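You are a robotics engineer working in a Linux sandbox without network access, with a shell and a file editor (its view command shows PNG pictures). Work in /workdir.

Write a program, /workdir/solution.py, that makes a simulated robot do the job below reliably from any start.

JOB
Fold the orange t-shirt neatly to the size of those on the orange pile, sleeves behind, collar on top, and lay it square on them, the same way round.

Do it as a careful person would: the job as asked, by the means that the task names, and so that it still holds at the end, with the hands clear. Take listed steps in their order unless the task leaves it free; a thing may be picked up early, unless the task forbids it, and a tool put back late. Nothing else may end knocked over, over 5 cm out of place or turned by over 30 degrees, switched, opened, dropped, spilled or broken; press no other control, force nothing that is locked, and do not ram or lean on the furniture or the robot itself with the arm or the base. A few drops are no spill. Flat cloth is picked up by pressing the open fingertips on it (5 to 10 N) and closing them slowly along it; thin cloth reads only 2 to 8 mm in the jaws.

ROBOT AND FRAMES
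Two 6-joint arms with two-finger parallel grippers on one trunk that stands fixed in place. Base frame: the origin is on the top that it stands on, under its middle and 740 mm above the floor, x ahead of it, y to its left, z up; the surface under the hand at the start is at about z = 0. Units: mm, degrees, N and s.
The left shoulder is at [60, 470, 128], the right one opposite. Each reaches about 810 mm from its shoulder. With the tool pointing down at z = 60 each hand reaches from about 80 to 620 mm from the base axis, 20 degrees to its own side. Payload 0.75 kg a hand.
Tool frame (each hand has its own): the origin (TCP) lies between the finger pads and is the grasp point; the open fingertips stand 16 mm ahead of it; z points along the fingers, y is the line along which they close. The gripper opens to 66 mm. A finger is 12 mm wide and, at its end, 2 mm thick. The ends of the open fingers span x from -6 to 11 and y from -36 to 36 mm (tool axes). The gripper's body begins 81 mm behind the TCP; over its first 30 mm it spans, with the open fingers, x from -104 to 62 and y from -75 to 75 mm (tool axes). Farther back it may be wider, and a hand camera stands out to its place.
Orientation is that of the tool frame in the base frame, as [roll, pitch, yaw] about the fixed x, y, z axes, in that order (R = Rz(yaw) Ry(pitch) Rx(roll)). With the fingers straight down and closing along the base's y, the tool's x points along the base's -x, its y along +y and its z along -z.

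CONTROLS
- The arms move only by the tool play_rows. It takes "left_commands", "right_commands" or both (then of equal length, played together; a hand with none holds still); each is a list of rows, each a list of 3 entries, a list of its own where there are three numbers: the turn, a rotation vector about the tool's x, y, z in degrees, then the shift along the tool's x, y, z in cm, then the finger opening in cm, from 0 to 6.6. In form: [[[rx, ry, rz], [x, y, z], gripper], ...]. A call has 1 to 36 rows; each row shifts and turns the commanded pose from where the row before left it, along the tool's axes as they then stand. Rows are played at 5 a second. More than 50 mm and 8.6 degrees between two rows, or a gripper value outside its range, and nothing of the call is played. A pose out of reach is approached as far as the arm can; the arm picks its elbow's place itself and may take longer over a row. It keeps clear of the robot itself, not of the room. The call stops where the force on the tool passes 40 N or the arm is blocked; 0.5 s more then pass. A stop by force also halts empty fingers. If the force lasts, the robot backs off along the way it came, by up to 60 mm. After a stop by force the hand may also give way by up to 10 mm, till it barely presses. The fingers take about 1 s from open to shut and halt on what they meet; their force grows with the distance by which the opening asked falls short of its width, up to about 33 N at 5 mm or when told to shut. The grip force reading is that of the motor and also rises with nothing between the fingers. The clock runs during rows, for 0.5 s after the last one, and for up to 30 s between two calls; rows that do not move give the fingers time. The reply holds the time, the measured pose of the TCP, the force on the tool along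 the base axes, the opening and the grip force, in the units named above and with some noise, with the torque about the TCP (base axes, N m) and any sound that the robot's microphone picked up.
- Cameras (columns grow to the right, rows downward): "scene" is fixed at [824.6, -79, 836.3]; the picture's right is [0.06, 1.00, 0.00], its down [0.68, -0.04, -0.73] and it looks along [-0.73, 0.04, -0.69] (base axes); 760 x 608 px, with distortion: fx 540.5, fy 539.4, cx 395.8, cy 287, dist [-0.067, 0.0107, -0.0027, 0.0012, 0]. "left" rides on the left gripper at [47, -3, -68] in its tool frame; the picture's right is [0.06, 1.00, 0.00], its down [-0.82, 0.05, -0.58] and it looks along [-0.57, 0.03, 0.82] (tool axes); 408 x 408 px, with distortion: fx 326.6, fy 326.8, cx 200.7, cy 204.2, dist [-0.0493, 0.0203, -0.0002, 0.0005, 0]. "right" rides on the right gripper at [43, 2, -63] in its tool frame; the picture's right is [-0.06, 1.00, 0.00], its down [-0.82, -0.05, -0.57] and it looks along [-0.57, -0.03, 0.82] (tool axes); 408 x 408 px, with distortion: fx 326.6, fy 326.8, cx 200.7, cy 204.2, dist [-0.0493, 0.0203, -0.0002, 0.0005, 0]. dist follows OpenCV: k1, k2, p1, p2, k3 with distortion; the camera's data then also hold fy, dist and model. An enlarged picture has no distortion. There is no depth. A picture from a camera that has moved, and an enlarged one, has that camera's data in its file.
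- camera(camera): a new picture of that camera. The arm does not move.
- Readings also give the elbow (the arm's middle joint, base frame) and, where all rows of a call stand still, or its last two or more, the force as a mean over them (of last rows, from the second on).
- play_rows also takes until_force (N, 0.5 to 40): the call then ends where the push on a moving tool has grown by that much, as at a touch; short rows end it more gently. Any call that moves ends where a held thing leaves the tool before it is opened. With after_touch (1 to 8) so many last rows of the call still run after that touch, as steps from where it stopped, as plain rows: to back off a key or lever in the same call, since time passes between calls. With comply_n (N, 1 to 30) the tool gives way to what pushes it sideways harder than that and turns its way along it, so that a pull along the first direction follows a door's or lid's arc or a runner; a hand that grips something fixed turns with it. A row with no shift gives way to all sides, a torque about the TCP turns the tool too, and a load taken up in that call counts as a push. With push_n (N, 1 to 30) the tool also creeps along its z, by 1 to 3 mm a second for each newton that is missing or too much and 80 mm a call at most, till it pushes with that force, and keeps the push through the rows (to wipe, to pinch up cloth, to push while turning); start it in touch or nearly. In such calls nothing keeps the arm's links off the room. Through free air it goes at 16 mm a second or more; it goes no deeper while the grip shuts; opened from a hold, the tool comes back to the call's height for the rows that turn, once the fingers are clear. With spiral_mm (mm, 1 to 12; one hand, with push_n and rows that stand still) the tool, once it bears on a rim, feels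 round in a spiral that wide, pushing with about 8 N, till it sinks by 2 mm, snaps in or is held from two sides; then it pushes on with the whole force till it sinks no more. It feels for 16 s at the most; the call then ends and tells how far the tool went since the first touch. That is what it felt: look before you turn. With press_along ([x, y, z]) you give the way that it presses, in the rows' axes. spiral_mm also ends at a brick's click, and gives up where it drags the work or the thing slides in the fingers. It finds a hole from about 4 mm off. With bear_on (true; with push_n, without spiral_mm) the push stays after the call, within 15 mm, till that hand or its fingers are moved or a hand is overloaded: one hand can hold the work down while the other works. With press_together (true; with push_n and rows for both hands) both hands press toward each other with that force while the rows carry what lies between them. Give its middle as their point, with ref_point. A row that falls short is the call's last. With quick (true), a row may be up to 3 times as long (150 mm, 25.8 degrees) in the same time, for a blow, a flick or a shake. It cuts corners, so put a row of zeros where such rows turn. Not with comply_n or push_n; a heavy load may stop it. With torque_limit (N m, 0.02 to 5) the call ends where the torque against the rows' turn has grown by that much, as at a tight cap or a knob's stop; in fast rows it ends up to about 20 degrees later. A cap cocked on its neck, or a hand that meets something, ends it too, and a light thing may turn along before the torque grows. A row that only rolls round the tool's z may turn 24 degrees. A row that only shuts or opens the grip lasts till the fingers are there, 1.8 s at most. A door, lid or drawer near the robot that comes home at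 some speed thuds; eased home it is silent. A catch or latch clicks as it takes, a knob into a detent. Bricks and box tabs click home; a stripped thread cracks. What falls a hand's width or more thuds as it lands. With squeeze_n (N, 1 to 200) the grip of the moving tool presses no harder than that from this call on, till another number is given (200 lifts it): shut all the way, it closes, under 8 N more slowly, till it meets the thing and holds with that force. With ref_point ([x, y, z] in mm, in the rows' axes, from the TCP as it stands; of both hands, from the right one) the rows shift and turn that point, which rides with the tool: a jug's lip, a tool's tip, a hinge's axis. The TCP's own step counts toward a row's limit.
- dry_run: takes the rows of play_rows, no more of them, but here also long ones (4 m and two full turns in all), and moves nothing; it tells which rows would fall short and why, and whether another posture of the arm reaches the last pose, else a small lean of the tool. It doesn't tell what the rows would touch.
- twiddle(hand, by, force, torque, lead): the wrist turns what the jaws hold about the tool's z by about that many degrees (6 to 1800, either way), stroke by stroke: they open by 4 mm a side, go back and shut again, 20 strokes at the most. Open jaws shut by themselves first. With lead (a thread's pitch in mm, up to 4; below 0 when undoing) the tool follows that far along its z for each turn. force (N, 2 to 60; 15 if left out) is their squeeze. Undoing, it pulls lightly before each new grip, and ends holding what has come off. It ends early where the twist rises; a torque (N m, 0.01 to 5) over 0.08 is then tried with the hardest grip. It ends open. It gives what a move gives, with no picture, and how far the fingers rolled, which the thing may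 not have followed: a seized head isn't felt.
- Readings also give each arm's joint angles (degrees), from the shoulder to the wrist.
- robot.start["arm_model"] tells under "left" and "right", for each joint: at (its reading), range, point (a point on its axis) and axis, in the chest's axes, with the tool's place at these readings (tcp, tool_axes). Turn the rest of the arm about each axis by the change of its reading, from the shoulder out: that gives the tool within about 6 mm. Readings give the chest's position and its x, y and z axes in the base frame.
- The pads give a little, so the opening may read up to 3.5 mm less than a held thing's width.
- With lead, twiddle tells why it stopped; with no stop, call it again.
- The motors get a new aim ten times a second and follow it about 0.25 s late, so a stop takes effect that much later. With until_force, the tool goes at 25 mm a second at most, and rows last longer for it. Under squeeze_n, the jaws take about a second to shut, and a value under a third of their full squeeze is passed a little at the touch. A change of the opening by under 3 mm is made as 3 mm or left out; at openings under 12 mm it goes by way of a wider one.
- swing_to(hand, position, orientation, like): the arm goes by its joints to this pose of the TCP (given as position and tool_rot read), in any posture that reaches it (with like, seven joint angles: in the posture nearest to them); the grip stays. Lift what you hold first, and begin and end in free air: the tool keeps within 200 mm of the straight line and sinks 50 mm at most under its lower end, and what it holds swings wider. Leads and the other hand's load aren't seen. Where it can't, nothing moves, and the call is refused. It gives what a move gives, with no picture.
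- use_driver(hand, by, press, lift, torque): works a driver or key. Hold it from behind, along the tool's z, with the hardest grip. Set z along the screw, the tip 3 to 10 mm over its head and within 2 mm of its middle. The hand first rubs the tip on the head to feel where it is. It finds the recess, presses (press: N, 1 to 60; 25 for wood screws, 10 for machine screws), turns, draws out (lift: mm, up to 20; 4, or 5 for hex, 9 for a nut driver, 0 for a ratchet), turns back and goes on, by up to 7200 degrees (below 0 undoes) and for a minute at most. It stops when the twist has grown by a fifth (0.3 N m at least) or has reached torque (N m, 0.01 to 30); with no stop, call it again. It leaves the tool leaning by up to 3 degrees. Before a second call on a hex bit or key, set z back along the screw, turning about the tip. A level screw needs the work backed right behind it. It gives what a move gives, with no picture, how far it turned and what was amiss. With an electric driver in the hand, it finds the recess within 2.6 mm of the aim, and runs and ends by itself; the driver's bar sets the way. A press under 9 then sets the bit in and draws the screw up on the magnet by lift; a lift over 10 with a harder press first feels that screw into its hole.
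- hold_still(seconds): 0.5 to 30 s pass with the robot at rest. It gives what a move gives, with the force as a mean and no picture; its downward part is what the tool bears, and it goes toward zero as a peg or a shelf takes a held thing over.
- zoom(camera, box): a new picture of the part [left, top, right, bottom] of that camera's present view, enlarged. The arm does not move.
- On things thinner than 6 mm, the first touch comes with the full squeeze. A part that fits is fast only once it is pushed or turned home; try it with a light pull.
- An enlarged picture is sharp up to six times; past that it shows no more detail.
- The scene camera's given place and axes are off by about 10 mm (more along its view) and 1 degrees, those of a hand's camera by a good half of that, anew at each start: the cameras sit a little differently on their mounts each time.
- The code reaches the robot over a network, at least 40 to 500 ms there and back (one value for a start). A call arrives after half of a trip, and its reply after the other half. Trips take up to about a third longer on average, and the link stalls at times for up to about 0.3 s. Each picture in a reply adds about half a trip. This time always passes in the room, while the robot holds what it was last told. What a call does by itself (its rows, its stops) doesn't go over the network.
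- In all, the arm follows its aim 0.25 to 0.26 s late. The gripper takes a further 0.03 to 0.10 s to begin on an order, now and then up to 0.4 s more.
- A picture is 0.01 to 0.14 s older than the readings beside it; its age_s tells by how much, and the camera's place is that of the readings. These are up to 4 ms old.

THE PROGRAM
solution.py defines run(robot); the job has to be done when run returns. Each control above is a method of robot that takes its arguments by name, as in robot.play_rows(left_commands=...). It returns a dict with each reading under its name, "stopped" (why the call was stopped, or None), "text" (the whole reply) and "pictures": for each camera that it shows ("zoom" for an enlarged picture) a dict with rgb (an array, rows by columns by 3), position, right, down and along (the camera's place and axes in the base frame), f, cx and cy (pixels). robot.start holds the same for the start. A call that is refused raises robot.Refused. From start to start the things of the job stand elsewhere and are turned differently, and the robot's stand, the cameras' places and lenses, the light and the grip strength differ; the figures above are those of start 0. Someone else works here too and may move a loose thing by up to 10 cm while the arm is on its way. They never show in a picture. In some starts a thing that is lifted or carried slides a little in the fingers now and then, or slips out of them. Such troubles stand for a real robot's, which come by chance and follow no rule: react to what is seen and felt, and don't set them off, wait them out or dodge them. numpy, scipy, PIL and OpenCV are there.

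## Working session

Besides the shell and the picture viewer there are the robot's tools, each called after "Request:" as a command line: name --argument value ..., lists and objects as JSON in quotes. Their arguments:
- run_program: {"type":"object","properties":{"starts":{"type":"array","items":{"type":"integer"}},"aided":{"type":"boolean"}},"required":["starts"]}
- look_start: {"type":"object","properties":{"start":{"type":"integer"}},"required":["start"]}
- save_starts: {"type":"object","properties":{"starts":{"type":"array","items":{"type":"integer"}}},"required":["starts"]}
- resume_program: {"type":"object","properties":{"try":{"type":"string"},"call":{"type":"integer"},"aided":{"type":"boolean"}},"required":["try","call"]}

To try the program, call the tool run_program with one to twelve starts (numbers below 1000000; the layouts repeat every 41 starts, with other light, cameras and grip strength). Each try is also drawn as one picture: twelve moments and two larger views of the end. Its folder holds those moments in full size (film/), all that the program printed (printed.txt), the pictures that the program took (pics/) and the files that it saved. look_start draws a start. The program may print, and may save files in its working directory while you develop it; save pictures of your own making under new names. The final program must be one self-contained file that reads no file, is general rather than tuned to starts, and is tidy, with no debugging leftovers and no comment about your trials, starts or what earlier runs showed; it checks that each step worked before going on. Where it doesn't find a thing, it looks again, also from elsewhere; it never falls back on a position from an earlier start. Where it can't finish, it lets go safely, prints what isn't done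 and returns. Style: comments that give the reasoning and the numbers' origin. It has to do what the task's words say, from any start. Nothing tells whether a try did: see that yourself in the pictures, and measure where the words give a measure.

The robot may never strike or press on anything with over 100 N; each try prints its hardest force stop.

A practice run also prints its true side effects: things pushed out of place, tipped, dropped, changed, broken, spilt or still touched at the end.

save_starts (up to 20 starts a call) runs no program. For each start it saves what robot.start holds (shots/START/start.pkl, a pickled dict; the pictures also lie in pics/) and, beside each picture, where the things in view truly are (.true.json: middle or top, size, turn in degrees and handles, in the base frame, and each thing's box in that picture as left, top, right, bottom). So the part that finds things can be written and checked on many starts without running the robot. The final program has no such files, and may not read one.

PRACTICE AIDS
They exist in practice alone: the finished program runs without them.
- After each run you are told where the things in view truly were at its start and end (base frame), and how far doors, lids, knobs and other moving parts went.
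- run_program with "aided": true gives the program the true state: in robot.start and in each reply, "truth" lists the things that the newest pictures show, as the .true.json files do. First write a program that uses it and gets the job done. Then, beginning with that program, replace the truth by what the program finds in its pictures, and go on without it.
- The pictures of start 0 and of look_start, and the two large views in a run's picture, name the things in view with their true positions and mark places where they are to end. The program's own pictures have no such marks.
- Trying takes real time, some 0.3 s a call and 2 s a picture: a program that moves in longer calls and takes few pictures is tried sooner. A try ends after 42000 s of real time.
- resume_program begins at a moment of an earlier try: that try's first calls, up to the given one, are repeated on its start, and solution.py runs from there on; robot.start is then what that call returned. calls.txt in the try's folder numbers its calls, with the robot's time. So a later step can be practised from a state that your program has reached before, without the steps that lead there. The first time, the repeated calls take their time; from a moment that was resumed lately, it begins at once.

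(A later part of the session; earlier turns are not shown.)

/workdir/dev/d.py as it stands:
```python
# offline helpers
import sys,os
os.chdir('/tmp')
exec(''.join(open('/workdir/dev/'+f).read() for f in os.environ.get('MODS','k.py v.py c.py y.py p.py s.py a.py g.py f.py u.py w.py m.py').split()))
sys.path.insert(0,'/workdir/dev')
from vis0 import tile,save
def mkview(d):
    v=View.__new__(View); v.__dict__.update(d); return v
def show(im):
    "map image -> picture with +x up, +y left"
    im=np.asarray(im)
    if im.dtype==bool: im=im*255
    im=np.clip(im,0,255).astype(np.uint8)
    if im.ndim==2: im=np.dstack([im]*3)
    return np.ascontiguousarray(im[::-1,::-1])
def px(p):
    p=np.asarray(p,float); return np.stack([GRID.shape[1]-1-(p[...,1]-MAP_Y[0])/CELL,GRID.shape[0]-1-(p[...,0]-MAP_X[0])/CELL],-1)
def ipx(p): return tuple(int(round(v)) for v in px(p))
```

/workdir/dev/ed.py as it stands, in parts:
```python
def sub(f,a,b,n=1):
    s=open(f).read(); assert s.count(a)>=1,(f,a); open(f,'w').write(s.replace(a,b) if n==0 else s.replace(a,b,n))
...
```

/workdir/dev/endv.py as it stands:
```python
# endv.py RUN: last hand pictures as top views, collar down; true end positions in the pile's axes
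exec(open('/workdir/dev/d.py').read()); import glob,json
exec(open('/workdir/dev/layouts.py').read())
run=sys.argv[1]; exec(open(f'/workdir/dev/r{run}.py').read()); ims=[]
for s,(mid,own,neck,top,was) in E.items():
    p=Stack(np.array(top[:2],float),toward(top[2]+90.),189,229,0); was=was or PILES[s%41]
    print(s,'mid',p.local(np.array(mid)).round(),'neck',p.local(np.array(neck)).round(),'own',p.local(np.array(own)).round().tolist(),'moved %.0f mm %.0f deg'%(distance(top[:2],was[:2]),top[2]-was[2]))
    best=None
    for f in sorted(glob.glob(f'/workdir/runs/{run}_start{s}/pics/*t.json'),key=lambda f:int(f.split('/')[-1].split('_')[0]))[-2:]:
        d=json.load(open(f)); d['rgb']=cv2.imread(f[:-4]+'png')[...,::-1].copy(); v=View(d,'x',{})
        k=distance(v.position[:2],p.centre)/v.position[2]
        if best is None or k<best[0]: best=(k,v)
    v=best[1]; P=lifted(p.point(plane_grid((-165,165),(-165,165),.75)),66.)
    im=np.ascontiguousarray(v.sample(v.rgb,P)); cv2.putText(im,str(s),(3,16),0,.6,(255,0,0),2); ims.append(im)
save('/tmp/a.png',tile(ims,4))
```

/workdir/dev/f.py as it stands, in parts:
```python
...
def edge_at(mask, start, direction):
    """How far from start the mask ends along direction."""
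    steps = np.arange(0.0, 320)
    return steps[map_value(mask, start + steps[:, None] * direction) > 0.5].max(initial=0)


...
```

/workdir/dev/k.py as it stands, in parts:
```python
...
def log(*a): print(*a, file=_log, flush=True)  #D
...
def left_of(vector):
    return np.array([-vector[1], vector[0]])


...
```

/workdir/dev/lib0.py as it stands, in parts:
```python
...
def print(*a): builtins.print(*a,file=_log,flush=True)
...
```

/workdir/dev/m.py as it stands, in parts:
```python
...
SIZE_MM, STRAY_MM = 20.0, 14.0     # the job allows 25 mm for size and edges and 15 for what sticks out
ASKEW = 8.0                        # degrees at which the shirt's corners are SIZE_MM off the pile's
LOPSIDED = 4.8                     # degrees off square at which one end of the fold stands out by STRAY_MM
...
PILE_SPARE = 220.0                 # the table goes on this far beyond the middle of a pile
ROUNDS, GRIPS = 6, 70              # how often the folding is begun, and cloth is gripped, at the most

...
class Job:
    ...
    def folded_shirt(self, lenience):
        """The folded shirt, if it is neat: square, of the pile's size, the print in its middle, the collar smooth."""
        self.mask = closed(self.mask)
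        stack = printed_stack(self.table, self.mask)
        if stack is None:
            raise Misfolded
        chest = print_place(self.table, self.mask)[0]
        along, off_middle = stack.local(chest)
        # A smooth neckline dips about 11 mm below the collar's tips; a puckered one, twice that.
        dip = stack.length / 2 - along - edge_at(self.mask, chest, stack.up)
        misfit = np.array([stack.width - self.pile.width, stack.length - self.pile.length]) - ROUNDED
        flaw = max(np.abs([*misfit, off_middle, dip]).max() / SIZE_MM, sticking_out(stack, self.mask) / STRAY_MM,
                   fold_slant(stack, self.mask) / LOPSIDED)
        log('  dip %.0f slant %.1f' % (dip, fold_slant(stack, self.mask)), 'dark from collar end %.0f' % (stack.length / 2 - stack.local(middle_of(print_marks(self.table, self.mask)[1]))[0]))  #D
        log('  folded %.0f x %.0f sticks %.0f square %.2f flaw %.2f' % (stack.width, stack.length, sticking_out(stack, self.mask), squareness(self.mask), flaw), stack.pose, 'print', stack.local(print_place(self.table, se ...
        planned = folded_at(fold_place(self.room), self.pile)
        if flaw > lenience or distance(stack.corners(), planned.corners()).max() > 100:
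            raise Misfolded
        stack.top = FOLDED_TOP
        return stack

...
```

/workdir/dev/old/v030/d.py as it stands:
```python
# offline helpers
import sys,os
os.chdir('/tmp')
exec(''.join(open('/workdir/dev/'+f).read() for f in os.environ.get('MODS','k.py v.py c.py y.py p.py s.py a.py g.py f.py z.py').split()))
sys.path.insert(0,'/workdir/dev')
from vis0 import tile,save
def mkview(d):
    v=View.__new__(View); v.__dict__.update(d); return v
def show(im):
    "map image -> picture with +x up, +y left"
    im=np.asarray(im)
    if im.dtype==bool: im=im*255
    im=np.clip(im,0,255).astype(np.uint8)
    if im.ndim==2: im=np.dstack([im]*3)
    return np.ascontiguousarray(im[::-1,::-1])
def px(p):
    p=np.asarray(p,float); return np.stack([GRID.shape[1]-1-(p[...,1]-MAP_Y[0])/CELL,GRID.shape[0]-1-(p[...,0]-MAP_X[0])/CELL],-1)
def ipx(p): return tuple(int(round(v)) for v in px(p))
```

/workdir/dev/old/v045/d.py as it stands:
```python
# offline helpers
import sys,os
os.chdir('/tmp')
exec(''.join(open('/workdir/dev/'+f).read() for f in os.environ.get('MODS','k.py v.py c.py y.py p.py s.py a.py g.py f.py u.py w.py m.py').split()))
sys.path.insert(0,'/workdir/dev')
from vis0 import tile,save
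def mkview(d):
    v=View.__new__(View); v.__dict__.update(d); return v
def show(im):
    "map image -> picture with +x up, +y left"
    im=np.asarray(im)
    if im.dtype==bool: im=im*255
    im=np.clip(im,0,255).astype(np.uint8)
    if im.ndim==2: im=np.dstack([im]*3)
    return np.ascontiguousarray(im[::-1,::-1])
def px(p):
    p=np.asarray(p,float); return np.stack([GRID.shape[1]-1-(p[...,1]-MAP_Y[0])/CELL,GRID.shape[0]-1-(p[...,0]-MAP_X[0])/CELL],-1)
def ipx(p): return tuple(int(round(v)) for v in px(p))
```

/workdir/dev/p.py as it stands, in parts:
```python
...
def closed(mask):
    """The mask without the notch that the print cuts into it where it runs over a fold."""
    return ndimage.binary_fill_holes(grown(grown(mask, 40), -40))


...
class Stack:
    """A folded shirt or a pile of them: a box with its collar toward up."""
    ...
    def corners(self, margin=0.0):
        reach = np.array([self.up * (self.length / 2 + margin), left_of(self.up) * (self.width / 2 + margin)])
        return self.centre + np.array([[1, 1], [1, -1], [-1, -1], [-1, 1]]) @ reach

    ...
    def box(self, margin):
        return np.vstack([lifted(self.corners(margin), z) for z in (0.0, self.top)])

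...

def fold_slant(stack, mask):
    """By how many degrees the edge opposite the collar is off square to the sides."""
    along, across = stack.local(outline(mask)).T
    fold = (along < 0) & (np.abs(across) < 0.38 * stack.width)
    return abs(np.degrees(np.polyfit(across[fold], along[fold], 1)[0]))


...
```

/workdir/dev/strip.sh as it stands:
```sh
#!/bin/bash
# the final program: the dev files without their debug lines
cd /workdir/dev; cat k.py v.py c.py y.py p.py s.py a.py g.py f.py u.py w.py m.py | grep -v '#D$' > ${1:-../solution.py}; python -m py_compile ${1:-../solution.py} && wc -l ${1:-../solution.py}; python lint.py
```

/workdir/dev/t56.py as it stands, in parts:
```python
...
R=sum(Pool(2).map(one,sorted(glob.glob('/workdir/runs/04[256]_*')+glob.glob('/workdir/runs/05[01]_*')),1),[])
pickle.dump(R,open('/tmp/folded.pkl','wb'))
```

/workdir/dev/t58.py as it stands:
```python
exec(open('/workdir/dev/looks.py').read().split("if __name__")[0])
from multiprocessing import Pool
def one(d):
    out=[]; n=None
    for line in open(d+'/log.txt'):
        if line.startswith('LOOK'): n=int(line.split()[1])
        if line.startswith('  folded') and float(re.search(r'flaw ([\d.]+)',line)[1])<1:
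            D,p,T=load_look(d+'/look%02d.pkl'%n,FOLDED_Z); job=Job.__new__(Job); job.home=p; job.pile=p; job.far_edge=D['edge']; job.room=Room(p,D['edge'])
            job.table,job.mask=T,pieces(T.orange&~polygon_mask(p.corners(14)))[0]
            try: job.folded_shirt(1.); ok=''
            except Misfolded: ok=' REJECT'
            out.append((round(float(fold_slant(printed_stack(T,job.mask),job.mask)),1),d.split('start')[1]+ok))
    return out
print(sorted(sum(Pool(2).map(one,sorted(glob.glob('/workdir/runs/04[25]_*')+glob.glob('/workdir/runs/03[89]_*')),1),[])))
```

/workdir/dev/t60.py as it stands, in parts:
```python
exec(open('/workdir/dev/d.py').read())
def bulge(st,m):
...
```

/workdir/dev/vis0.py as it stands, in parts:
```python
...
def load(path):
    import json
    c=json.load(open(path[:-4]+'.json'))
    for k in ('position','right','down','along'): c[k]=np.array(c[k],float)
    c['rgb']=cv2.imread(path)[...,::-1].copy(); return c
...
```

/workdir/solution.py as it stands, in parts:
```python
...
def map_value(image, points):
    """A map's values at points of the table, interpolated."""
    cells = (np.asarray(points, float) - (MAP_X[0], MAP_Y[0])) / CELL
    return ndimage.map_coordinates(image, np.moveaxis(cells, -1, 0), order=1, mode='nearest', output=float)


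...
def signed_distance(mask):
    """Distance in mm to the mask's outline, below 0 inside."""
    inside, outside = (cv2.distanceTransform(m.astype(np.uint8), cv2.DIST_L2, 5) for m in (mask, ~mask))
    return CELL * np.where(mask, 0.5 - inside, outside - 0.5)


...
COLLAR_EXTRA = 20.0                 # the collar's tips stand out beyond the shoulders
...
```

View /tmp/a.png

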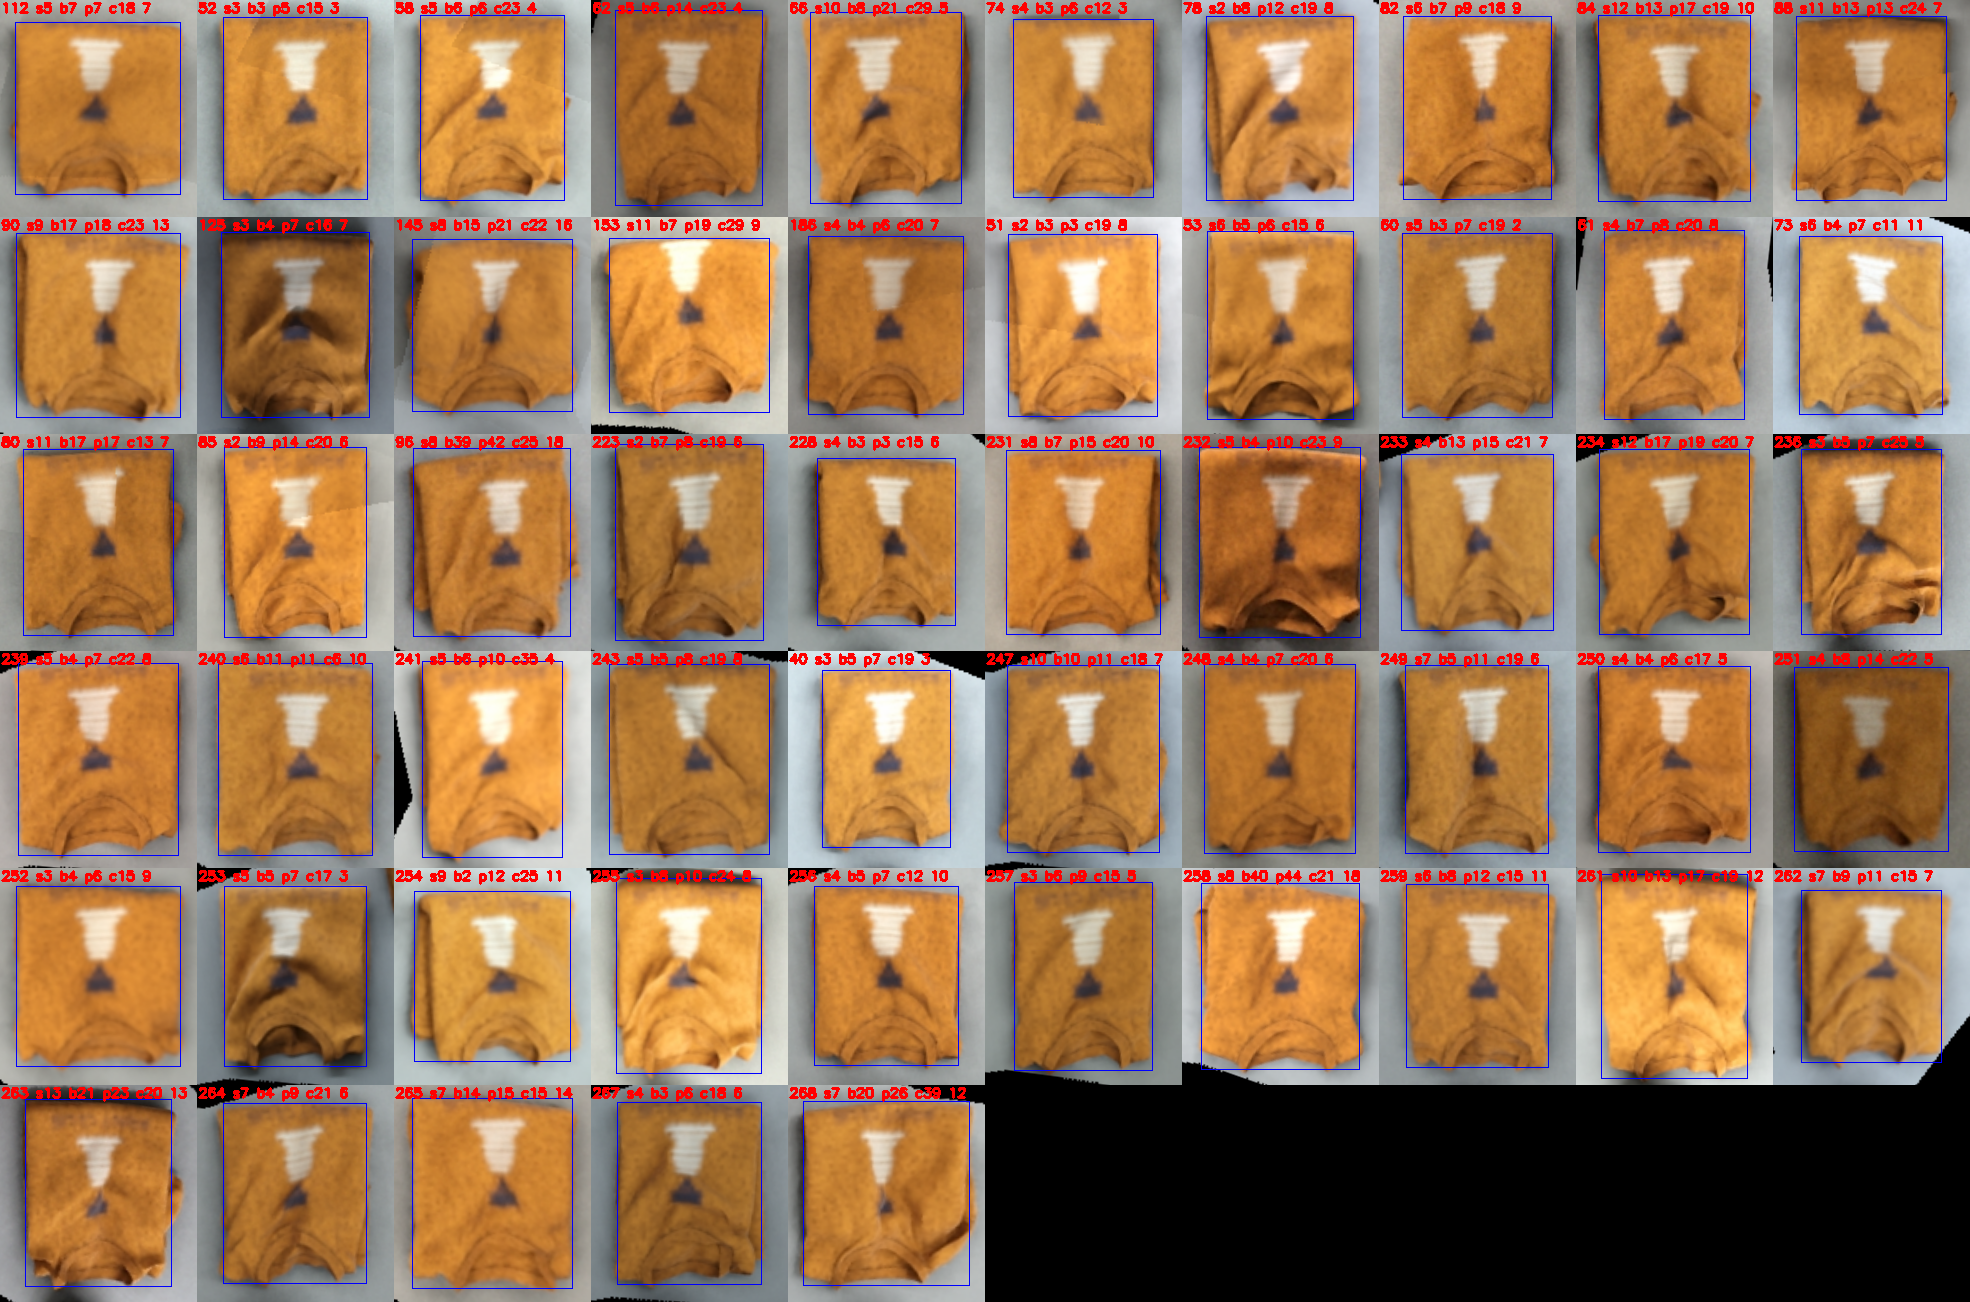

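```bash
cd /workdir/dev; cat > t61.py <<'EOF'
exec(open('/workdir/dev/d.py').read())
def bulge(stack,mask,a,b):
    stations = np.arange(a - stack.length / 2, stack.length / 2 - b, 4)
    worst=0
    for side in (1,-1):
        reach=np.array([edge_at(mask,stack.centre+x*stack.up,side*left_of(stack.up)) for x in stations])
        for i in range(len(reach)):
            for j in range(i+2,len(reach)):
                worst=max(worst,(reach[i:j+1]-np.linspace(reach[i],reach[j],j-i+1)).max())
    return worst
D=[(n,Stack(**d),closed(m0)) for n,d,m0,col,pp in pickle.load(open('/tmp/folded.pkl','rb'))]
for a,b in ((12,36),(16,36),(20,36),(25,36),(20,40),(25,45)):
    R=sorted([(round(bulge(st,m,a,b)),n[4:]) for n,st,m in D])[::-1]
    print(a,b,R[:15],np.median([r[0] for r in R]))
EOF
python t61.py; cat w.py; head -20 k.py; cat layouts.py | head -40
```

```text
12 36 [(40, '258'), (39, '96'), (21, '263'), (20, '268'), (17, '90'), (17, '80'), (17, '234'), (15, '145'), (14, '265'), (13, '88'), (13, '84'), (13, '261'), (13, '233'), (11, '240'), (10, '247')] 7.0
16 36 [(23, '96'), (20, '268'), (20, '258'), (18, '263'), (17, '80'), (17, '234'), (13, '88'), (13, '84'), (13, '233'), (12, '145'), (10, '247'), (10, '240'), (9, '85'), (9, '262'), (8, '78')] 6.0
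20 36 [(23, '96'), (20, '268'), (18, '263'), (17, '80'), (17, '234'), (13, '88'), (13, '84'), (13, '233'), (11, '258'), (11, '145'), (10, '247'), (10, '240'), (9, '85'), (9, '262'), (8, '78')] 6.0
25 36 [(23, '96'), (21, '268'), (17, '80'), (17, '263'), (17, '234'), (13, '88'), (13, '84'), (13, '233'), (11, '247'), (10, '240'), (10, '145'), (9, '85'), (9, '258'), (9, '255'), (8, '262')] 6.0
20 40 [(23, '96'), (18, '268'), (18, '263'), (17, '80'), (17, '234'), (13, '88'), (13, '84'), (11, '258'), (11, '145'), (10, '247'), (10, '240'), (10, '233'), (9, '85'), (9, '262'), (8, '251')] 6.0
25 45 [(21, '96'), (17, '80'), (17, '263'), (17, '234'), (14, '268'), (13, '88'), (13, '84'), (11, '247'), (10, '240'), (10, '145'), (9, '258'), (8, '262'), (8, '233'), (7, '85'), (7, '78')] 5.0


# ---------------------------------------------------------------------------
# Onto the pile
# ---------------------------------------------------------------------------
# Hung from one hand a folded shirt falls apart, and dragged it shoves the pile's top shirt off.
# So each hand slides a finger under one side, near the collar, and holds all layers there.

SCOOP_TILT, SCOOP_OPENING = -55.0, 60.0  # any flatter, and the finger rail would meet the table
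SCOOP_RUN, SCOOP_DEPTH = 24.0, 36.0      # the lower finger glides from this far outside to this far under
# From the lower fingertip to the middle between both, forward and up.
SCOOP_AHEAD, SCOOP_RISE = (SCOOP_OPENING / 2 + 1) * toward(-SCOOP_TILT)
FROM_FOLD = 135.0  # the hem's half still reaches well between the fingers
TAUT = 11.0        # each hand draws this far outward, or the shirt sags between them
# The fold's end droops, by about 80 mm. On this arc it meets the pile's edge whatever its droop, and is
# then drawn taut. Rows of how far the grips are from that edge, and how high over the pile; at the
# last height the lower finger can drop, as the jaws open, without dragging the pile.
LAY_ARC = np.array([[35, 145], [45, 112], [72, 82], [102, 60], [118, 44], [FROM_FOLD - 5, 31]])
PATS_AT = (-62.0, -24.0, 18.0)  # along the shirt, where the fold and the sleeves puff it up


def plan_transfer(stack, mask, pile):
    """The Carry that takes the folded shirt from the table onto the pile, or None."""
    spine = stack.point(np.array([FROM_FOLD - stack.length / 2, 0.0]))
    first = heading(stack.up)
    last = first + wrap(heading(pile.up) - first)
    fold_end = pile.centre - (stack.length + pile.length) / 4 * pile.up
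    arc = [[*(fold_end + along * pile.up), pile.top + high, last] for along, high in LAY_ARC]
    poses = np.vstack([[*spine, 70, first], [*(spine - 20 * stack.up), 140, first],
                       smooth([[*(spine - 30 * stack.up), arc[0][2], first], arc[0]], 80), arc[1:]])
    ways = {}
    for side in (1, -1):
        out = side * left_of(stack.up)
        reach = edge_at(mask, spine, out) - SCOOP_AHEAD
        rows = [[*(spine + (reach + step) * out), SCOOP_RISE, first] for step in (SCOOP_RUN, -SCOOP_DEPTH)]
        rows += [[*((x, y) + side * (reach - SCOOP_DEPTH + TAUT * (z > 70)) * toward(angle + 90)), z, angle]
                 for x, y, z, angle in poses]
        ways['left' if out[1] > 0 else 'right'] = np.c_[np.array(rows) + [0, 0, 0, 90 * side - 90],
                                                        np.tile([0, SCOOP_TILT], (len(rows), 1))]
    return easiest([Carry(ways, SCOOP_OPENING, 22.0, (0, 12, -12), give=20.0, boxes=[(pile, slice(5))])])


def plan_pats(pile, along):
    """Both hands' open fingers, laid low, press the shirt on the pile flat from both sides."""
    options = []
    for lean in (50.0, 38.0):
        ways = {}
        for side in (1, -1):
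            inward = -side * left_of(pile.up)
            tip = pile.point(np.array([along, side * 36.0]))
            ways['left' if inward[1] < 0 else 'right'] = np.array(
                [[*tip, pile.top + high, heading(inward), lean] for high in (9, 75)])
        options.append(Carry(ways, FULLY_OPEN, 16.0, (0,), level=True, give=12.0, hover_z=70.0))
    return next((carry for carry in options if carry.possible), None)


def transfer_costs(stack, pile, poses):
    """For many poses of the pile: below 1 where both hands can lay the shirt on it, even if a push
    should miss by a few centimetres, else inf."""
    ups = directions_of(poses[:, 2])
    # The hands need the room at the shirt's sides, so the pile has to stay behind them.
    behind = FROM_FOLD - stack.length / 2 - stack.local(placed(pile.rim(), poses[:, :2], ups))[..., 0].max(-1)
    # An arm reaches the start of the arc while its wrist is less than 600 mm from its shoulder.
    wrists = placed(np.array([[LAY_ARC[0, 0] - pile.length / 2, -230.0 * SIDE[hand]] for hand in HANDS]), poses[:, :2], ups)
    spans = distance(wrists, [SHOULDER[hand][:2] for hand in HANDS]).max(-1)
    costs = np.max([(65 - behind) / 23, (spans - 520) / 65, (42 - pile.gaps(poses, stack)) / 26,
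                    np.abs(wrap(poses[:, 2] - stack.pose[2])) / 36], 0)
    return np.where(costs < 1, costs, np.inf)


def scoop(arms, carry):
    hover(arms, carry)
    felt = feel_table(arms, carry.postures(1))
    # A tilted finger jams if it presses while it slides, so it keeps 2 mm above the table.
    steps = [[{hand: shifted(hand, path[1], part * (carry.ways[hand][1] - carry.ways[hand][0])[:3])
               for hand, path in carry.paths.items()}] for part in np.linspace(0, 1, 6)]
    shut(arms, glide(arms, steps, {hand: height + 2 for hand, height in felt.items()}, 8))
    return felt


def transfer(arms, carry):
    felt = scoop(arms, carry)
    log('  scooped', {h: (arms.tip(h), arms.width(h)) for h in HANDS})  #D
    try:
        follow(arms, carry, 3, len(carry) - 5)
        glide(arms, [[carry.postures(number) for number in numbers] for numbers in ((-5,), (-4, -3), (-2,), (-1,))],
              felt, carry.pace)
        check_grip(arms, HANDS)
    except Blocked:
        # What a hand still holds goes back to the bare table, the way it came.
        reached = 1 + np.argmin(distance(carry.ways['left'][:, :3], arms.tip('left')))
        arms.play([(carry.postures(number), None, carry.pace) for number in range(max(reached, 3), 2, -1)])
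        raise
    let_go(arms, HANDS, 30.0, {hand: np.r_[55 * toward(way[-1, 3] + 90), 16] for hand, way in carry.ways.items()})


def pat(arms, pile):
    for along in PATS_AT:
        if carry := plan_pats(pile, along):
            with suppress(Blocked):
                hover(arms, carry)
                arms.play([(carry.postures(1), None, carry.pace), (carry.postures(2), None, 30)])
"""Folds the loose orange t-shirt and lays it on the pile of folded ones.

1. Many views of the cloth tell the errors of the joint readings and of the cameras' places.
2. The pile is slid aside if it lies where the shirt has to be spread.
3. The shirt is pinched off the table, hung up and laid down again: by whatever stands out, by its
   ends, by its cuffs, by its hem, until it lies flat with its front down.
4. Both sides are folded onto its back, and the collar's half over the hem.
5. With the pile within reach of both hands, they lift the folded shirt onto it and pat it flat.
6. The pile is slid back to its place.

Every grip is followed by a look, and a shirt that has not come out neat is spread and folded anew.
Lengths are in mm and angles in degrees, in the base frame unless told otherwise.
"""
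import re
from contextlib import suppress
from functools import cache, partial
from itertools import product

import cv2
import numpy as np
PILES={0:(106,-209,-59),1:(314,391,84),2:(310,346,61),3:(304,364,63),4:(396,338,90),5:(225,249,93),6:(161,-274,-107),7:(172,-184,-78),8:(309,410,102),9:(421,399,97),11:(316,475,63),12:(191,-237,-120),13:(408,428,95),14:(243,215,87),16:(375,286,85),17:(305,309,116),18:(330,406,88),19:(148,-205,-62),20:(329,546,77),21:(373,440,87),22:(264,105,78),23:(247,206,63),25:(146,-199,-92),27:(215,-248,-78),29:(415,465,92),30:(246,280,118),32:(322,357,68),33:(180,-186,-78),34:(179,-252,-110),35:(207,-169,-59),36:(422,390,94),37:(332,338,87),38:(177,-272,-119),39:(222,-189,-73)}
EDGES={0:634,1:597,2:585,3:602,4:582,5:560,6:640,7:622,8:492,9:578,11:590,12:640,13:574,14:466,16:590,17:590,18:594,19:674,20:562,21:590,22:430,23:450,25:690,27:650,29:590,30:438,32:610,33:675,34:660,35:632,36:604,37:590,38:626,39:616}
def room_of(s):
    x,y,a=PILES[s]; FREE_Y[:]=[-620,620]
    return Room(Stack(np.array([x,y],float),toward(a+90.),186.,226.,42.),EDGES[s])
PILES.update({10:(347,398,114),15:(364,445,90),24:(33,215,119),26:(230,-66,-63),28:(291,338,118),31:(319,436,119)})
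EDGES.update({10:540,15:584,24:292,26:632,28:596,31:542,14:478,16:540,20:542,23:538,29:594,5:540,22:440})
PILES=dict(sorted(PILES.items()))
```

View /workdir/runs/051_start270/film/00_0s.png

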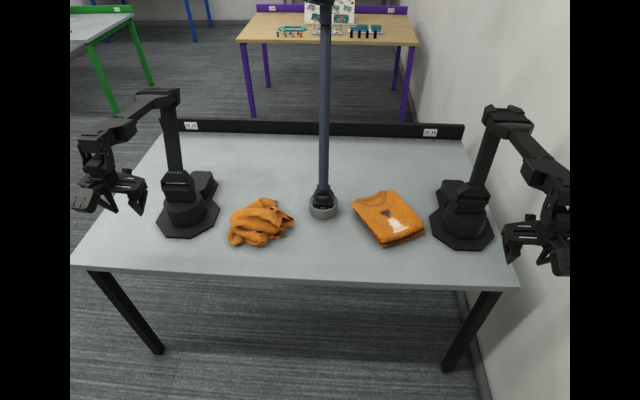

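```bash
cd /workdir/dev; cat > /tmp/e.py <<'EOF'
from ed import *
sub('k.py','from itertools import product','from itertools import combinations, product',1)
sub('p.py','''def fold_slant(stack, mask):''','''def side_bulge(stack, mask):
    """How far a part of a long side, such as a sleeve, stands out beyond the line between two other parts.
    The round of the fold and the slope of the shoulders are left out."""
    spine = stack.centre + np.arange(16 - stack.length / 2, stack.length / 2 - 36, 4)[:, None] * stack.up
    reach = np.array([[edge_at(mask, point, side * left_of(stack.up)) for point in spine] for side in (1, -1)])
    before, at, after = np.array(list(combinations(range(len(spine)), 3))).T
    part = (at - before) / (after - before)
    return (reach[:, at] - (1 - part) * reach[:, before] - part * reach[:, after]).max()


def corner_gap(stack, mask):
    """How far the cloth stays away from the emptiest corner of its box."""
    return map_value(signed_distance(mask), stack.corners()).max()


def fold_slant(stack, mask):''',1)
sub('m.py','''ASKEW = 8.0 ''','''BULGE_MM = 12.0                    # less than STRAY_MM, since a sleeve that shows may slide on as the shirt is carried
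CORNER_MM = COLLAR_EXTRA + 12.0    # a shoulder farther than this from its corner is turned under
ASKEW = 8.0 ''',1)
sub('m.py','''                   fold_slant(stack, self.mask) / LOPSIDED)
''','''                   side_bulge(stack, self.mask) / BULGE_MM, corner_gap(stack, self.mask) / CORNER_MM,
                   fold_slant(stack, self.mask) / LOPSIDED)
        log('  bulge %.0f corner %.0f' % (side_bulge(stack, self.mask), corner_gap(stack, self.mask)))  #D
''',1)
sub('m.py','ROUNDS, GRIPS = 6, 70 ','ROUNDS, GRIPS = 8, 90 ',1)
EOF
PYTHONPATH=. python /tmp/e.py; ./strip.sh; cat > t62.py <<'EOF'
exec(open('/workdir/dev/d.py').read())
D=[(n,Stack(**d),closed(m0)) for n,d,m0,col,pp in pickle.load(open('/tmp/folded.pkl','rb'))]
t=time.time()
print([(n[4:],round(side_bulge(st,m)),round(corner_gap(st,m))) for n,st,m in D if side_bulge(st,m)>BULGE_MM or corner_gap(st,m)>CORNER_MM],len(D),time.time()-t)
EOF
python t62.py; python t58.py | tail -1; diff old/v048/solution.py ../solution.py; wc ../solution.py
```

```text
2504 ../solution.py
unused globals {'CUFF_LOW', 'run', 'ARMPIT'}
attrs never read set() methods never used set()
self attrs never set set()
longest 125 0
[]
[('84', 13, 19), ('88', 13, 24), ('145', 12, 22), ('80', 17, 13), ('96', 23, 25), ('233', 13, 21), ('234', 17, 20), ('241', 6, 35), ('258', 20, 21), ('263', 18, 20), ('268', 20, 39)] 55 0.536865234375
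[(0.2, '33'), (0.2, '52'), (0.2, '74'), (0.3, '44'), (0.3, '60'), (0.4, '26'), (0.4, '85'), (0.6, '28'), (0.6, '29'), (0.6, '42'), (0.6, '46'), (0.7, '145'), (0.7, '58'), (0.7, '78'), (1.1, '112'), (1.1, '45'), (1.1, '48'), (1.2, '88'), (1.5, '186'), (1.5, '34'), (1.6, '61'), (1.8, '51'), (1.8, '53'), (1.9, '125'), (1.9, '49'), (1.9, '82'), (2.2, '62'), (2.2, '84 REJECT'), (2.3, '66'), (2.6, '153'), (2.6, '39 REJECT'), (2.8, '73'), (3.1, '43'), (3.3, '36'), (3.4, '90'), (3.6, '80 REJECT'), (4.0, '23'), (4.6, '38'), (4.7, '55 REJECT'), (4.8, '31 REJECT'), (6.8, '96 REJECT')]
17c17
< from itertools import product
---
> from itertools import combinations, product
888a889,903
> def side_bulge(stack, mask):
>     """How far a part of a long side, such as a sleeve, stands out beyond the line between two other parts.
>     The round of the fold and the slope of the shoulders are left out."""
>     spine = stack.centre + np.arange(16 - stack.length / 2, stack.length / 2 - 36, 4)[:, None] * stack.up
>     reach = np.array([[edge_at(mask, point, side * left_of(stack.up)) for point in spine] for side in (1, -1)])
>     before, at, after = np.array(list(combinations(range(len(spine)), 3))).T
>     part = (at - before) / (after - before)
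>     return (reach[:, at] - (1 - part) * reach[:, before] - part * reach[:, after]).max()
> 
> 
> def corner_gap(stack, mask):
>     """How far the cloth stays away from the emptiest corner of its box."""
>     return map_value(signed_distance(mask), stack.corners()).max()
> 
> 
1987a2003,2004
> BULGE_MM = 12.0                    # less than STRAY_MM, since a sleeve that shows may slide on as the shirt is carried
> CORNER_MM = COLLAR_EXTRA + 12.0    # a shoulder farther than this from its corner is turned under
1995c2012
< ROUNDS, GRIPS = 6, 70              # how often the folding is begun, and cloth is gripped, at the most
---
> ROUNDS, GRIPS = 8, 90              # how often the folding is begun, and cloth is gripped, at the most
2403a2421
>                    side_bulge(stack, self.mask) / BULGE_MM, corner_gap(stack, self.mask) / CORNER_MM,
  2504  15833 127240 ../solution.py
```

```bash
cd /workdir/dev; mkdir -p old/v049; cp k.py v.py c.py y.py p.py s.py a.py g.py f.py u.py w.py m.py ../solution.py old/v049/
python -c "import ast;ast.parse(open('/workdir/solution.py').read())"; grep -c '#D' ../solution.py
```

```text
0
```

Request:
run_program --starts '[271,272,273,274,275,276,277,278,279,280,281,282]'

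```text
start 271: the program ran to its end; ended at 979 s after 473 calls; force stops 0; side effects: none; picture: runs/052_start271/film.png
truly, at the start (base frame, mm): orange t-shirt middle [144.0, 236.0, 28.0], its own corners (two of the hem, then the upper outer ends) [[84.0, 263.0, 2.0], [100.0, 172.0, 2.0], [127.0, 141.0, 1.0], [111.0, 324.0, 1.0]], the middle of its top edge [240.0, 203.0, 2.0], 20% lying open; folded orange t-shirt middle [146.0, -199.0, 31.0], turned -92.0 degrees; folded orange t-shirt middle [144.0, -210.0, 10.0], turned -95.0 degrees
truly, at the end (base frame, mm): orange t-shirt middle [121.0, -206.0, 57.0], its own corners (two of the hem, then the upper outer ends) [[222.0, -165.0, 45.0], [175.0, -284.0, 43.0], [138.0, -262.0, 66.0], [184.0, -152.0, 66.0]], the middle of its top edge [222.0, -229.0, 43.0], 26% lying open; folded orange t-shirt middle [136.0, -211.0, 31.0], turned -102.0 degrees; folded orange t-shirt middle [140.0, -214.0, 10.0], turned -106.0 degrees

start 272: the program ran to its end; ended at 1707 s after 765 calls; force stops 0; side effects: none; picture: runs/052_start272/film.png
truly, at the start (base frame, mm): orange t-shirt middle [75.0, 187.0, 28.0], its own corners (two of the hem, then the upper outer ends) [[10.0, 196.0, 2.0], [50.0, 114.0, 2.0], [83.0, 91.0, 1.0], [20.0, 263.0, 1.0]], the middle of its top edge [176.0, 179.0, 2.0], 20% lying open
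truly, at the end (base frame, mm): orange t-shirt middle [249.0, -60.0, 57.0], its own corners (two of the hem, then the upper outer ends) [[314.0, -3.0, 49.0], [325.0, -84.0, 60.0], [292.0, -77.0, 60.0], [238.0, -6.0, 52.0]], the middle of its top edge [343.0, -9.0, 43.0], 26% lying open; folded orange t-shirt middle [256.0, -55.0, 31.0], turned -62.0 degrees

start 273: the program ran to its end; ended at 2137 s after 804 calls; force stops 0; side effects: club tee is still touched; picture: runs/052_start273/film.png
truly, at the start (base frame, mm): orange t-shirt middle [168.0, 185.0, 28.0], its own corners (two of the hem, then the upper outer ends) [[112.0, 219.0, 2.0], [115.0, 127.0, 2.0], [137.0, 93.0, 1.0], [148.0, 276.0, 1.0]], the middle of its top edge [258.0, 138.0, 2.0], 20% lying open; folded orange t-shirt middle [215.0, -248.0, 31.0], turned -78.0 degrees; folded orange t-shirt middle [217.0, -250.0, 10.0], turned -81.0 degrees
truly, at the end (base frame, mm): orange t-shirt middle [199.0, -269.0, 56.0], its own corners (two of the hem, then the upper outer ends) [[262.0, -161.0, 45.0], [276.0, -324.0, 45.0], [240.0, -303.0, 63.0], [195.0, -200.0, 54.0]], the middle of its top edge [294.0, -263.0, 43.0], 28% lying open; folded orange t-shirt middle [209.0, -260.0, 31.0], turned -79.0 degrees; folded orange t-shirt middle [219.0, -251.0, 10.0], turned -82.0 degrees

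start 274: the program ran to its end; ended at 642 s after 322 calls; force stops 0; side effects: none; picture: runs/052_start274/film.png
truly, at the start (base frame, mm): orange t-shirt middle [407.0, -54.0, 28.0], its own corners (two of the hem, then the upper outer ends) [[472.0, -45.0, 2.0], [410.0, 24.0, 2.0], [371.0, 36.0, 1.0], [480.0, -111.0, 1.0]], the middle of its top edge [307.0, -75.0, 2.0], 20% lying open; folded orange t-shirt middle [291.0, 337.0, 31.0], turned 118.0 degrees; folded orange t-shirt middle [289.0, 349.0, 10.0], turned 115.0 degrees
truly, at the end (base frame, mm): orange t-shirt middle [300.0, 340.0, 56.0], its own corners (two of the hem, then the upper outer ends) [[252.0, 253.0, 53.0], [202.0, 366.0, 50.0], [262.0, 376.0, 57.0], [327.0, 274.0, 52.0]], the middle of its top edge [207.0, 281.0, 43.0], 26% lying open; folded orange t-shirt middle [287.0, 333.0, 31.0], turned 116.0 degrees; folded orange t-shirt middle [286.0, 340.0, 10.0], turned 114.0 degrees

start 275: the program ran to its end; ended at 1136 s after 484 calls; force stops 0; side effects: none; picture: runs/052_start275/film.png
truly, at the start (base frame, mm): orange t-shirt middle [311.0, -15.0, 28.0], its own corners (two of the hem, then the upper outer ends) [[372.0, -41.0, 2.0], [354.0, 49.0, 2.0], [327.0, 80.0, 1.0], [345.0, -102.0, 1.0]], the middle of its top edge [215.0, 17.0, 2.0], 20% lying open; folded orange t-shirt middle [415.0, 465.0, 31.0], turned 92.0 degrees; folded orange t-shirt middle [415.0, 473.0, 10.0], turned 89.0 degrees
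truly, at the end (base frame, mm): orange t-shirt middle [448.0, 450.0, 56.0], its own corners (two of the hem, then the upper outer ends) [[372.0, 410.0, 54.0], [372.0, 482.0, 49.0], [433.0, 475.0, 47.0], [428.0, 406.0, 59.0]], the middle of its top edge [337.0, 449.0, 43.0], 26% lying open; folded orange t-shirt middle [431.0, 461.0, 31.0], turned 87.0 degrees; folded orange t-shirt middle [430.0, 465.0, 10.0], turned 85.0 degrees

start 276: the program ran to its end; ended at 3250 s after 1229 calls; force stops 0; side effects: none; picture: runs/052_start276/film.png
truly, at the start (base frame, mm): orange t-shirt middle [214.0, -77.0, 28.0], its own corners (two of the hem, then the upper outer ends) [[279.0, -87.0, 2.0], [240.0, -4.0, 2.0], [207.0, 20.0, 1.0], [268.0, -154.0, 1.0]], the middle of its top edge [113.0, -68.0, 2.0], 20% lying open; folded orange t-shirt middle [246.0, 280.0, 31.0], turned 118.0 degrees; folded orange t-shirt middle [244.0, 291.0, 10.0], turned 116.0 degrees
truly, at the end (base frame, mm): orange t-shirt middle [255.0, 286.0, 58.0], its own corners (two of the hem, then the upper outer ends) [[243.0, 255.0, 58.0], [180.0, 264.0, 49.0], [202.0, 312.0, 59.0], [256.0, 214.0, 45.0]], the middle of its top edge [166.0, 227.0, 44.0], 26% lying open; folded orange t-shirt middle [238.0, 277.0, 31.0], turned 124.0 degrees; folded orange t-shirt middle [235.0, 280.0, 10.0], turned 124.0 degrees

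start 277: the program ran to its end; ended at 1182 s after 500 calls; force stops 0; side effects: none; picture: runs/052_start277/film.png
truly, at the start (base frame, mm): orange t-shirt middle [324.0, -24.0, 28.0], its own corners (two of the hem, then the upper outer ends) [[377.0, -63.0, 2.0], [381.0, 29.0, 2.0], [361.0, 65.0, 1.0], [337.0, -117.0, 1.0]], the middle of its top edge [237.0, 29.0, 2.0], 20% lying open
truly, at the end (base frame, mm): orange t-shirt middle [348.0, 453.0, 56.0], its own corners (two of the hem, then the upper outer ends) [[280.0, 423.0, 46.0], [260.0, 501.0, 57.0], [317.0, 492.0, 59.0], [354.0, 396.0, 52.0]], the middle of its top edge [252.0, 398.0, 43.0], 27% lying open; folded orange t-shirt middle [334.0, 443.0, 31.0], turned 112.0 degrees

start 278: the program ran to its end; ended at 1474 s after 641 calls; force stops 0; side effects: none; picture: runs/052_start278/film.png
truly, at the start (base frame, mm): orange t-shirt middle [423.0, -18.0, 28.0], its own corners (two of the hem, then the upper outer ends) [[488.0, -30.0, 2.0], [451.0, 54.0, 2.0], [418.0, 78.0, 1.0], [475.0, -96.0, 1.0]], the middle of its top edge [322.0, -8.0, 2.0], 20% lying open; folded orange t-shirt middle [322.0, 356.0, 31.0], turned 68.0 degrees; folded orange t-shirt middle [327.0, 359.0, 10.0], turned 65.0 degrees
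truly, at the end (base frame, mm): orange t-shirt middle [350.0, 362.0, 56.0], its own corners (two of the hem, then the upper outer ends) [[279.0, 359.0, 51.0], [287.0, 402.0, 54.0], [355.0, 428.0, 54.0], [305.0, 310.0, 58.0]], the middle of its top edge [257.0, 392.0, 43.0], 26% lying open; folded orange t-shirt middle [336.0, 365.0, 31.0], turned 69.0 degrees; folded orange t-shirt middle [338.0, 364.0, 10.0], turned 67.0 degrees

start 279: the program ran to its end; ended at 1739 s after 717 calls; force stops 0; side effects: none; picture: runs/052_start279/film.png
truly, at the start (base frame, mm): orange t-shirt middle [105.0, 179.0, 28.0], its own corners (two of the hem, then the upper outer ends) [[42.0, 196.0, 2.0], [71.0, 109.0, 2.0], [102.0, 82.0, 1.0], [60.0, 261.0, 1.0]], the middle of its top edge [205.0, 160.0, 2.0], 21% lying open; folded orange t-shirt middle [180.0, -186.0, 31.0], turned -78.0 degrees; folded orange t-shirt middle [182.0, -188.0, 10.0], turned -81.0 degrees
truly, at the end (base frame, mm): orange t-shirt middle [188.0, -201.0, 56.0], its own corners (two of the hem, then the upper outer ends) [[249.0, -130.0, 50.0], [255.0, -271.0, 43.0], [229.0, -220.0, 55.0], [182.0, -124.0, 49.0]], the middle of its top edge [276.0, -191.0, 43.0], 26% lying open; folded orange t-shirt middle [198.0, -189.0, 31.0], turned -86.0 degrees; folded orange t-shirt middle [207.0, -185.0, 10.0], turned -88.0 degrees

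start 280: the program ran to its end; ended at 1173 s after 469 calls; force stops 0; side effects: none; picture: runs/052_start280/film.png
truly, at the start (base frame, mm): orange t-shirt middle [65.0, 241.0, 28.0], its own corners (two of the hem, then the upper outer ends) [[0.0, 250.0, 2.0], [40.0, 167.0, 2.0], [74.0, 145.0, 1.0], [10.0, 317.0, 1.0]], the middle of its top edge [166.0, 234.0, 2.0], 20% lying open; folded orange t-shirt middle [179.0, -252.0, 31.0], turned -110.0 degrees; folded orange t-shirt middle [174.0, -257.0, 10.0], turned -112.0 degrees
truly, at the end (base frame, mm): orange t-shirt middle [176.0, -259.0, 55.0], its own corners (two of the hem, then the upper outer ends) [[260.0, -263.0, 46.0], [224.0, -338.0, 56.0], [191.0, -323.0, 56.0], [230.0, -200.0, 46.0]], the middle of its top edge [279.0, -284.0, 43.0], 26% lying open; folded orange t-shirt middle [182.0, -268.0, 31.0], turned -115.0 degrees; folded orange t-shirt middle [183.0, -269.0, 10.0], turned -114.0 degrees

start 281: the program ran to its end; ended at 997 s after 443 calls; force stops 0; side effects: none; picture: runs/052_start281/film.png
truly, at the start (base frame, mm): orange t-shirt middle [101.0, 145.0, 28.0], its own corners (two of the hem, then the upper outer ends) [[36.0, 150.0, 2.0], [82.0, 70.0, 2.0], [117.0, 50.0, 1.0], [42.0, 217.0, 1.0]], the middle of its top edge [203.0, 145.0, 2.0], 20% lying open; folded orange t-shirt middle [207.0, -169.0, 31.0], turned -59.0 degrees; folded orange t-shirt middle [210.0, -180.0, 10.0], turned -61.0 degrees
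truly, at the end (base frame, mm): orange t-shirt middle [188.0, -176.0, 57.0], its own corners (two of the hem, then the upper outer ends) [[199.0, -67.0, 45.0], [277.0, -211.0, 43.0], [231.0, -198.0, 57.0], [172.0, -85.0, 52.0]], the middle of its top edge [253.0, -122.0, 43.0], 27% lying open; folded orange t-shirt middle [200.0, -166.0, 31.0], turned -54.0 degrees; folded orange t-shirt middle [203.0, -167.0, 10.0], turned -54.0 degrees

start 282: the program ran to its end; ended at 763 s after 318 calls; force stops 0; side effects: none; picture: runs/052_start282/film.png
truly, at the start (base frame, mm): orange t-shirt middle [367.0, -60.0, 28.0], its own corners (two of the hem, then the upper outer ends) [[423.0, -95.0, 2.0], [420.0, -3.0, 2.0], [399.0, 32.0, 1.0], [386.0, -151.0, 1.0]], the middle of its top edge [278.0, -12.0, 2.0], 21% lying open; folded orange t-shirt middle [422.0, 390.0, 31.0], turned 94.0 degrees
truly, at the end (base frame, mm): orange t-shirt middle [425.0, 387.0, 56.0], its own corners (two of the hem, then the upper outer ends) [[347.0, 356.0, 58.0], [356.0, 385.0, 49.0], [398.0, 434.0, 53.0], [430.0, 324.0, 58.0]], the middle of its top edge [320.0, 381.0, 43.0], 25% lying open; folded orange t-shirt middle [417.0, 395.0, 31.0], turned 95.0 degrees
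```

```bash
cd /workdir/dev; cat > r052.py <<'EOF'
E={271:([121,-206],[[222,-165],[175,-284],[138,-262],[184,-152]],[222,-229],[136,-211,-102],[146,-199,-92]),
272:([249,-60],[[314,-3],[325,-84],[292,-77],[238,-6]],[343,-9],[256,-55,-62],None),
273:([199,-269],[[262,-161],[276,-324],[240,-303],[195,-200]],[294,-263],[209,-260,-79],[215,-248,-78]),
274:([300,340],[[252,253],[202,366],[262,376],[327,274]],[207,281],[287,333,116],[291,337,118]),
275:([448,450],[[372,410],[372,482],[433,475],[428,406]],[337,449],[431,461,87],[415,465,92]),
276:([255,286],[[243,255],[180,264],[202,312],[256,214]],[166,227],[238,277,124],[246,280,118]),
277:([348,453],[[280,423],[260,501],[317,492],[354,396]],[252,398],[334,443,112],None),
278:([350,362],[[279,359],[287,402],[355,428],[305,310]],[257,392],[336,365,69],[322,356,68]),
279:([188,-201],[[249,-130],[255,-271],[229,-220],[182,-124]],[276,-191],[198,-189,-86],[180,-186,-78]),
280:([176,-259],[[260,-263],[224,-338],[191,-323],[230,-200]],[279,-284],[182,-268,-115],[179,-252,-110]),
281:([188,-176],[[199,-67],[277,-211],[231,-198],[172,-85]],[253,-122],[200,-166,-54],[207,-169,-59]),
282:([425,387],[[347,356],[356,385],[398,434],[430,324]],[320,381],[417,395,95],[422,390,94])}
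EOF
python endv.py 052; for s in $(seq 271 282); do echo "== $s $(cat ../runs/052_start$s/printed.txt | tail -3)"; done; tail -30 ../runs/052_start273/calls.txt
```

```text
271 mid [-16.   2.] neck [88.  0.] own [[75.0, 63.0], [53.0, -63.0], [13.0, -49.0], [35.0, 68.0]] moved 16 mm -10 deg
272 mid [-9. -1.] neck [98. -0.] own [[76.0, 19.0], [47.0, -58.0], [21.0, -36.0], [7.0, 52.0]] moved 28 mm 1 deg
273 mid [-12.  -7.] neck [ 83. -19.] own [[71.0, 87.0], [54.0, -76.0], [22.0, -48.0], [-2.0, 62.0]] moved 13 mm -1 deg
274 mid [-15.  -1.] neck [95. 12.] own [[67.0, 57.0], [62.0, -67.0], [4.0, -50.0], [-10.0, 71.0]] moved 6 mm -2 deg
275 mid [-18.  10.] neck [93. 17.] own [[56.0, 54.0], [60.0, -18.0], [-1.0, -14.0], [0.0, 55.0]] moved 16 mm -5 deg
276 mid [-19.   2.] neck [88.  1.] own [[8.0, 21.0], [55.0, -22.0], [10.0, -49.0], [20.0, 62.0]] moved 9 mm 6 deg
277 mid [-17.  -4.] neck [93. 11.] own [[58.0, -2.0], [47.0, -81.0], [-3.0, -52.0], [-1.0, 51.0]] moved 17 mm -7 deg
278 mid [-14.  -2.] neck [83.  3.] own [[51.0, 26.0], [59.0, -17.0], [5.0, -66.0], [9.0, 62.0]] moved 17 mm 1 deg
279 mid [-11. -11.] neck [78. -7.] own [[55.0, 55.0], [51.0, -86.0], [29.0, -33.0], [-11.0, 66.0]] moved 18 mm -8 deg
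280 mid [-9.  6.] neck [95. 26.] own [[69.0, 37.0], [68.0, -46.0], [31.0, -46.0], [15.0, 82.0]] moved 16 mm -5 deg
281 mid [-16.  -1.] neck [69.  4.] own [[57.0, 81.0], [36.0, -82.0], [6.0, -44.0], [25.0, 82.0]] moved 8 mm 5 deg
282 mid [-7.  9.] neck [98.  5.] own [[73.0, 33.0], [62.0, 5.0], [16.0, -41.0], [-7.0, 72.0]] moved 7 mm 1 deg
== 271 
== 272 
== 273 
== 274 
== 275 
== 276 
== 277 
== 278 
== 279 
== 280 
== 281 
== 282 
775 2058.9 s play_rows
776 2062.6 s play_rows
777 2065.8 s play_rows
778 2069.1 s play_rows
779 2072.2 s play_rows
780 2073.4 s play_rows
781 2075.4 s play_rows
782 2079.9 s play_rows
783 2086.2 s play_rows
784 2087.4 s play_rows
785 2087.8 s camera
786 2094.6 s play_rows
787 2096.7 s play_rows
788 2098.3 s play_rows
789 2100.9 s play_rows
790 2103.9 s play_rows
791 2105.1 s play_rows
792 2107.0 s play_rows
793 2109.4 s play_rows
794 2115.6 s play_rows
795 2116.8 s play_rows
796 2117.3 s camera
797 2123.8 s play_rows
798 2127.2 s play_rows
799 2128.3 s play_rows
800 2128.8 s camera
801 2130.7 s play_rows
802 2131.8 s play_rows
803 2132.3 s camera
804 2136.3 s play_rows
```

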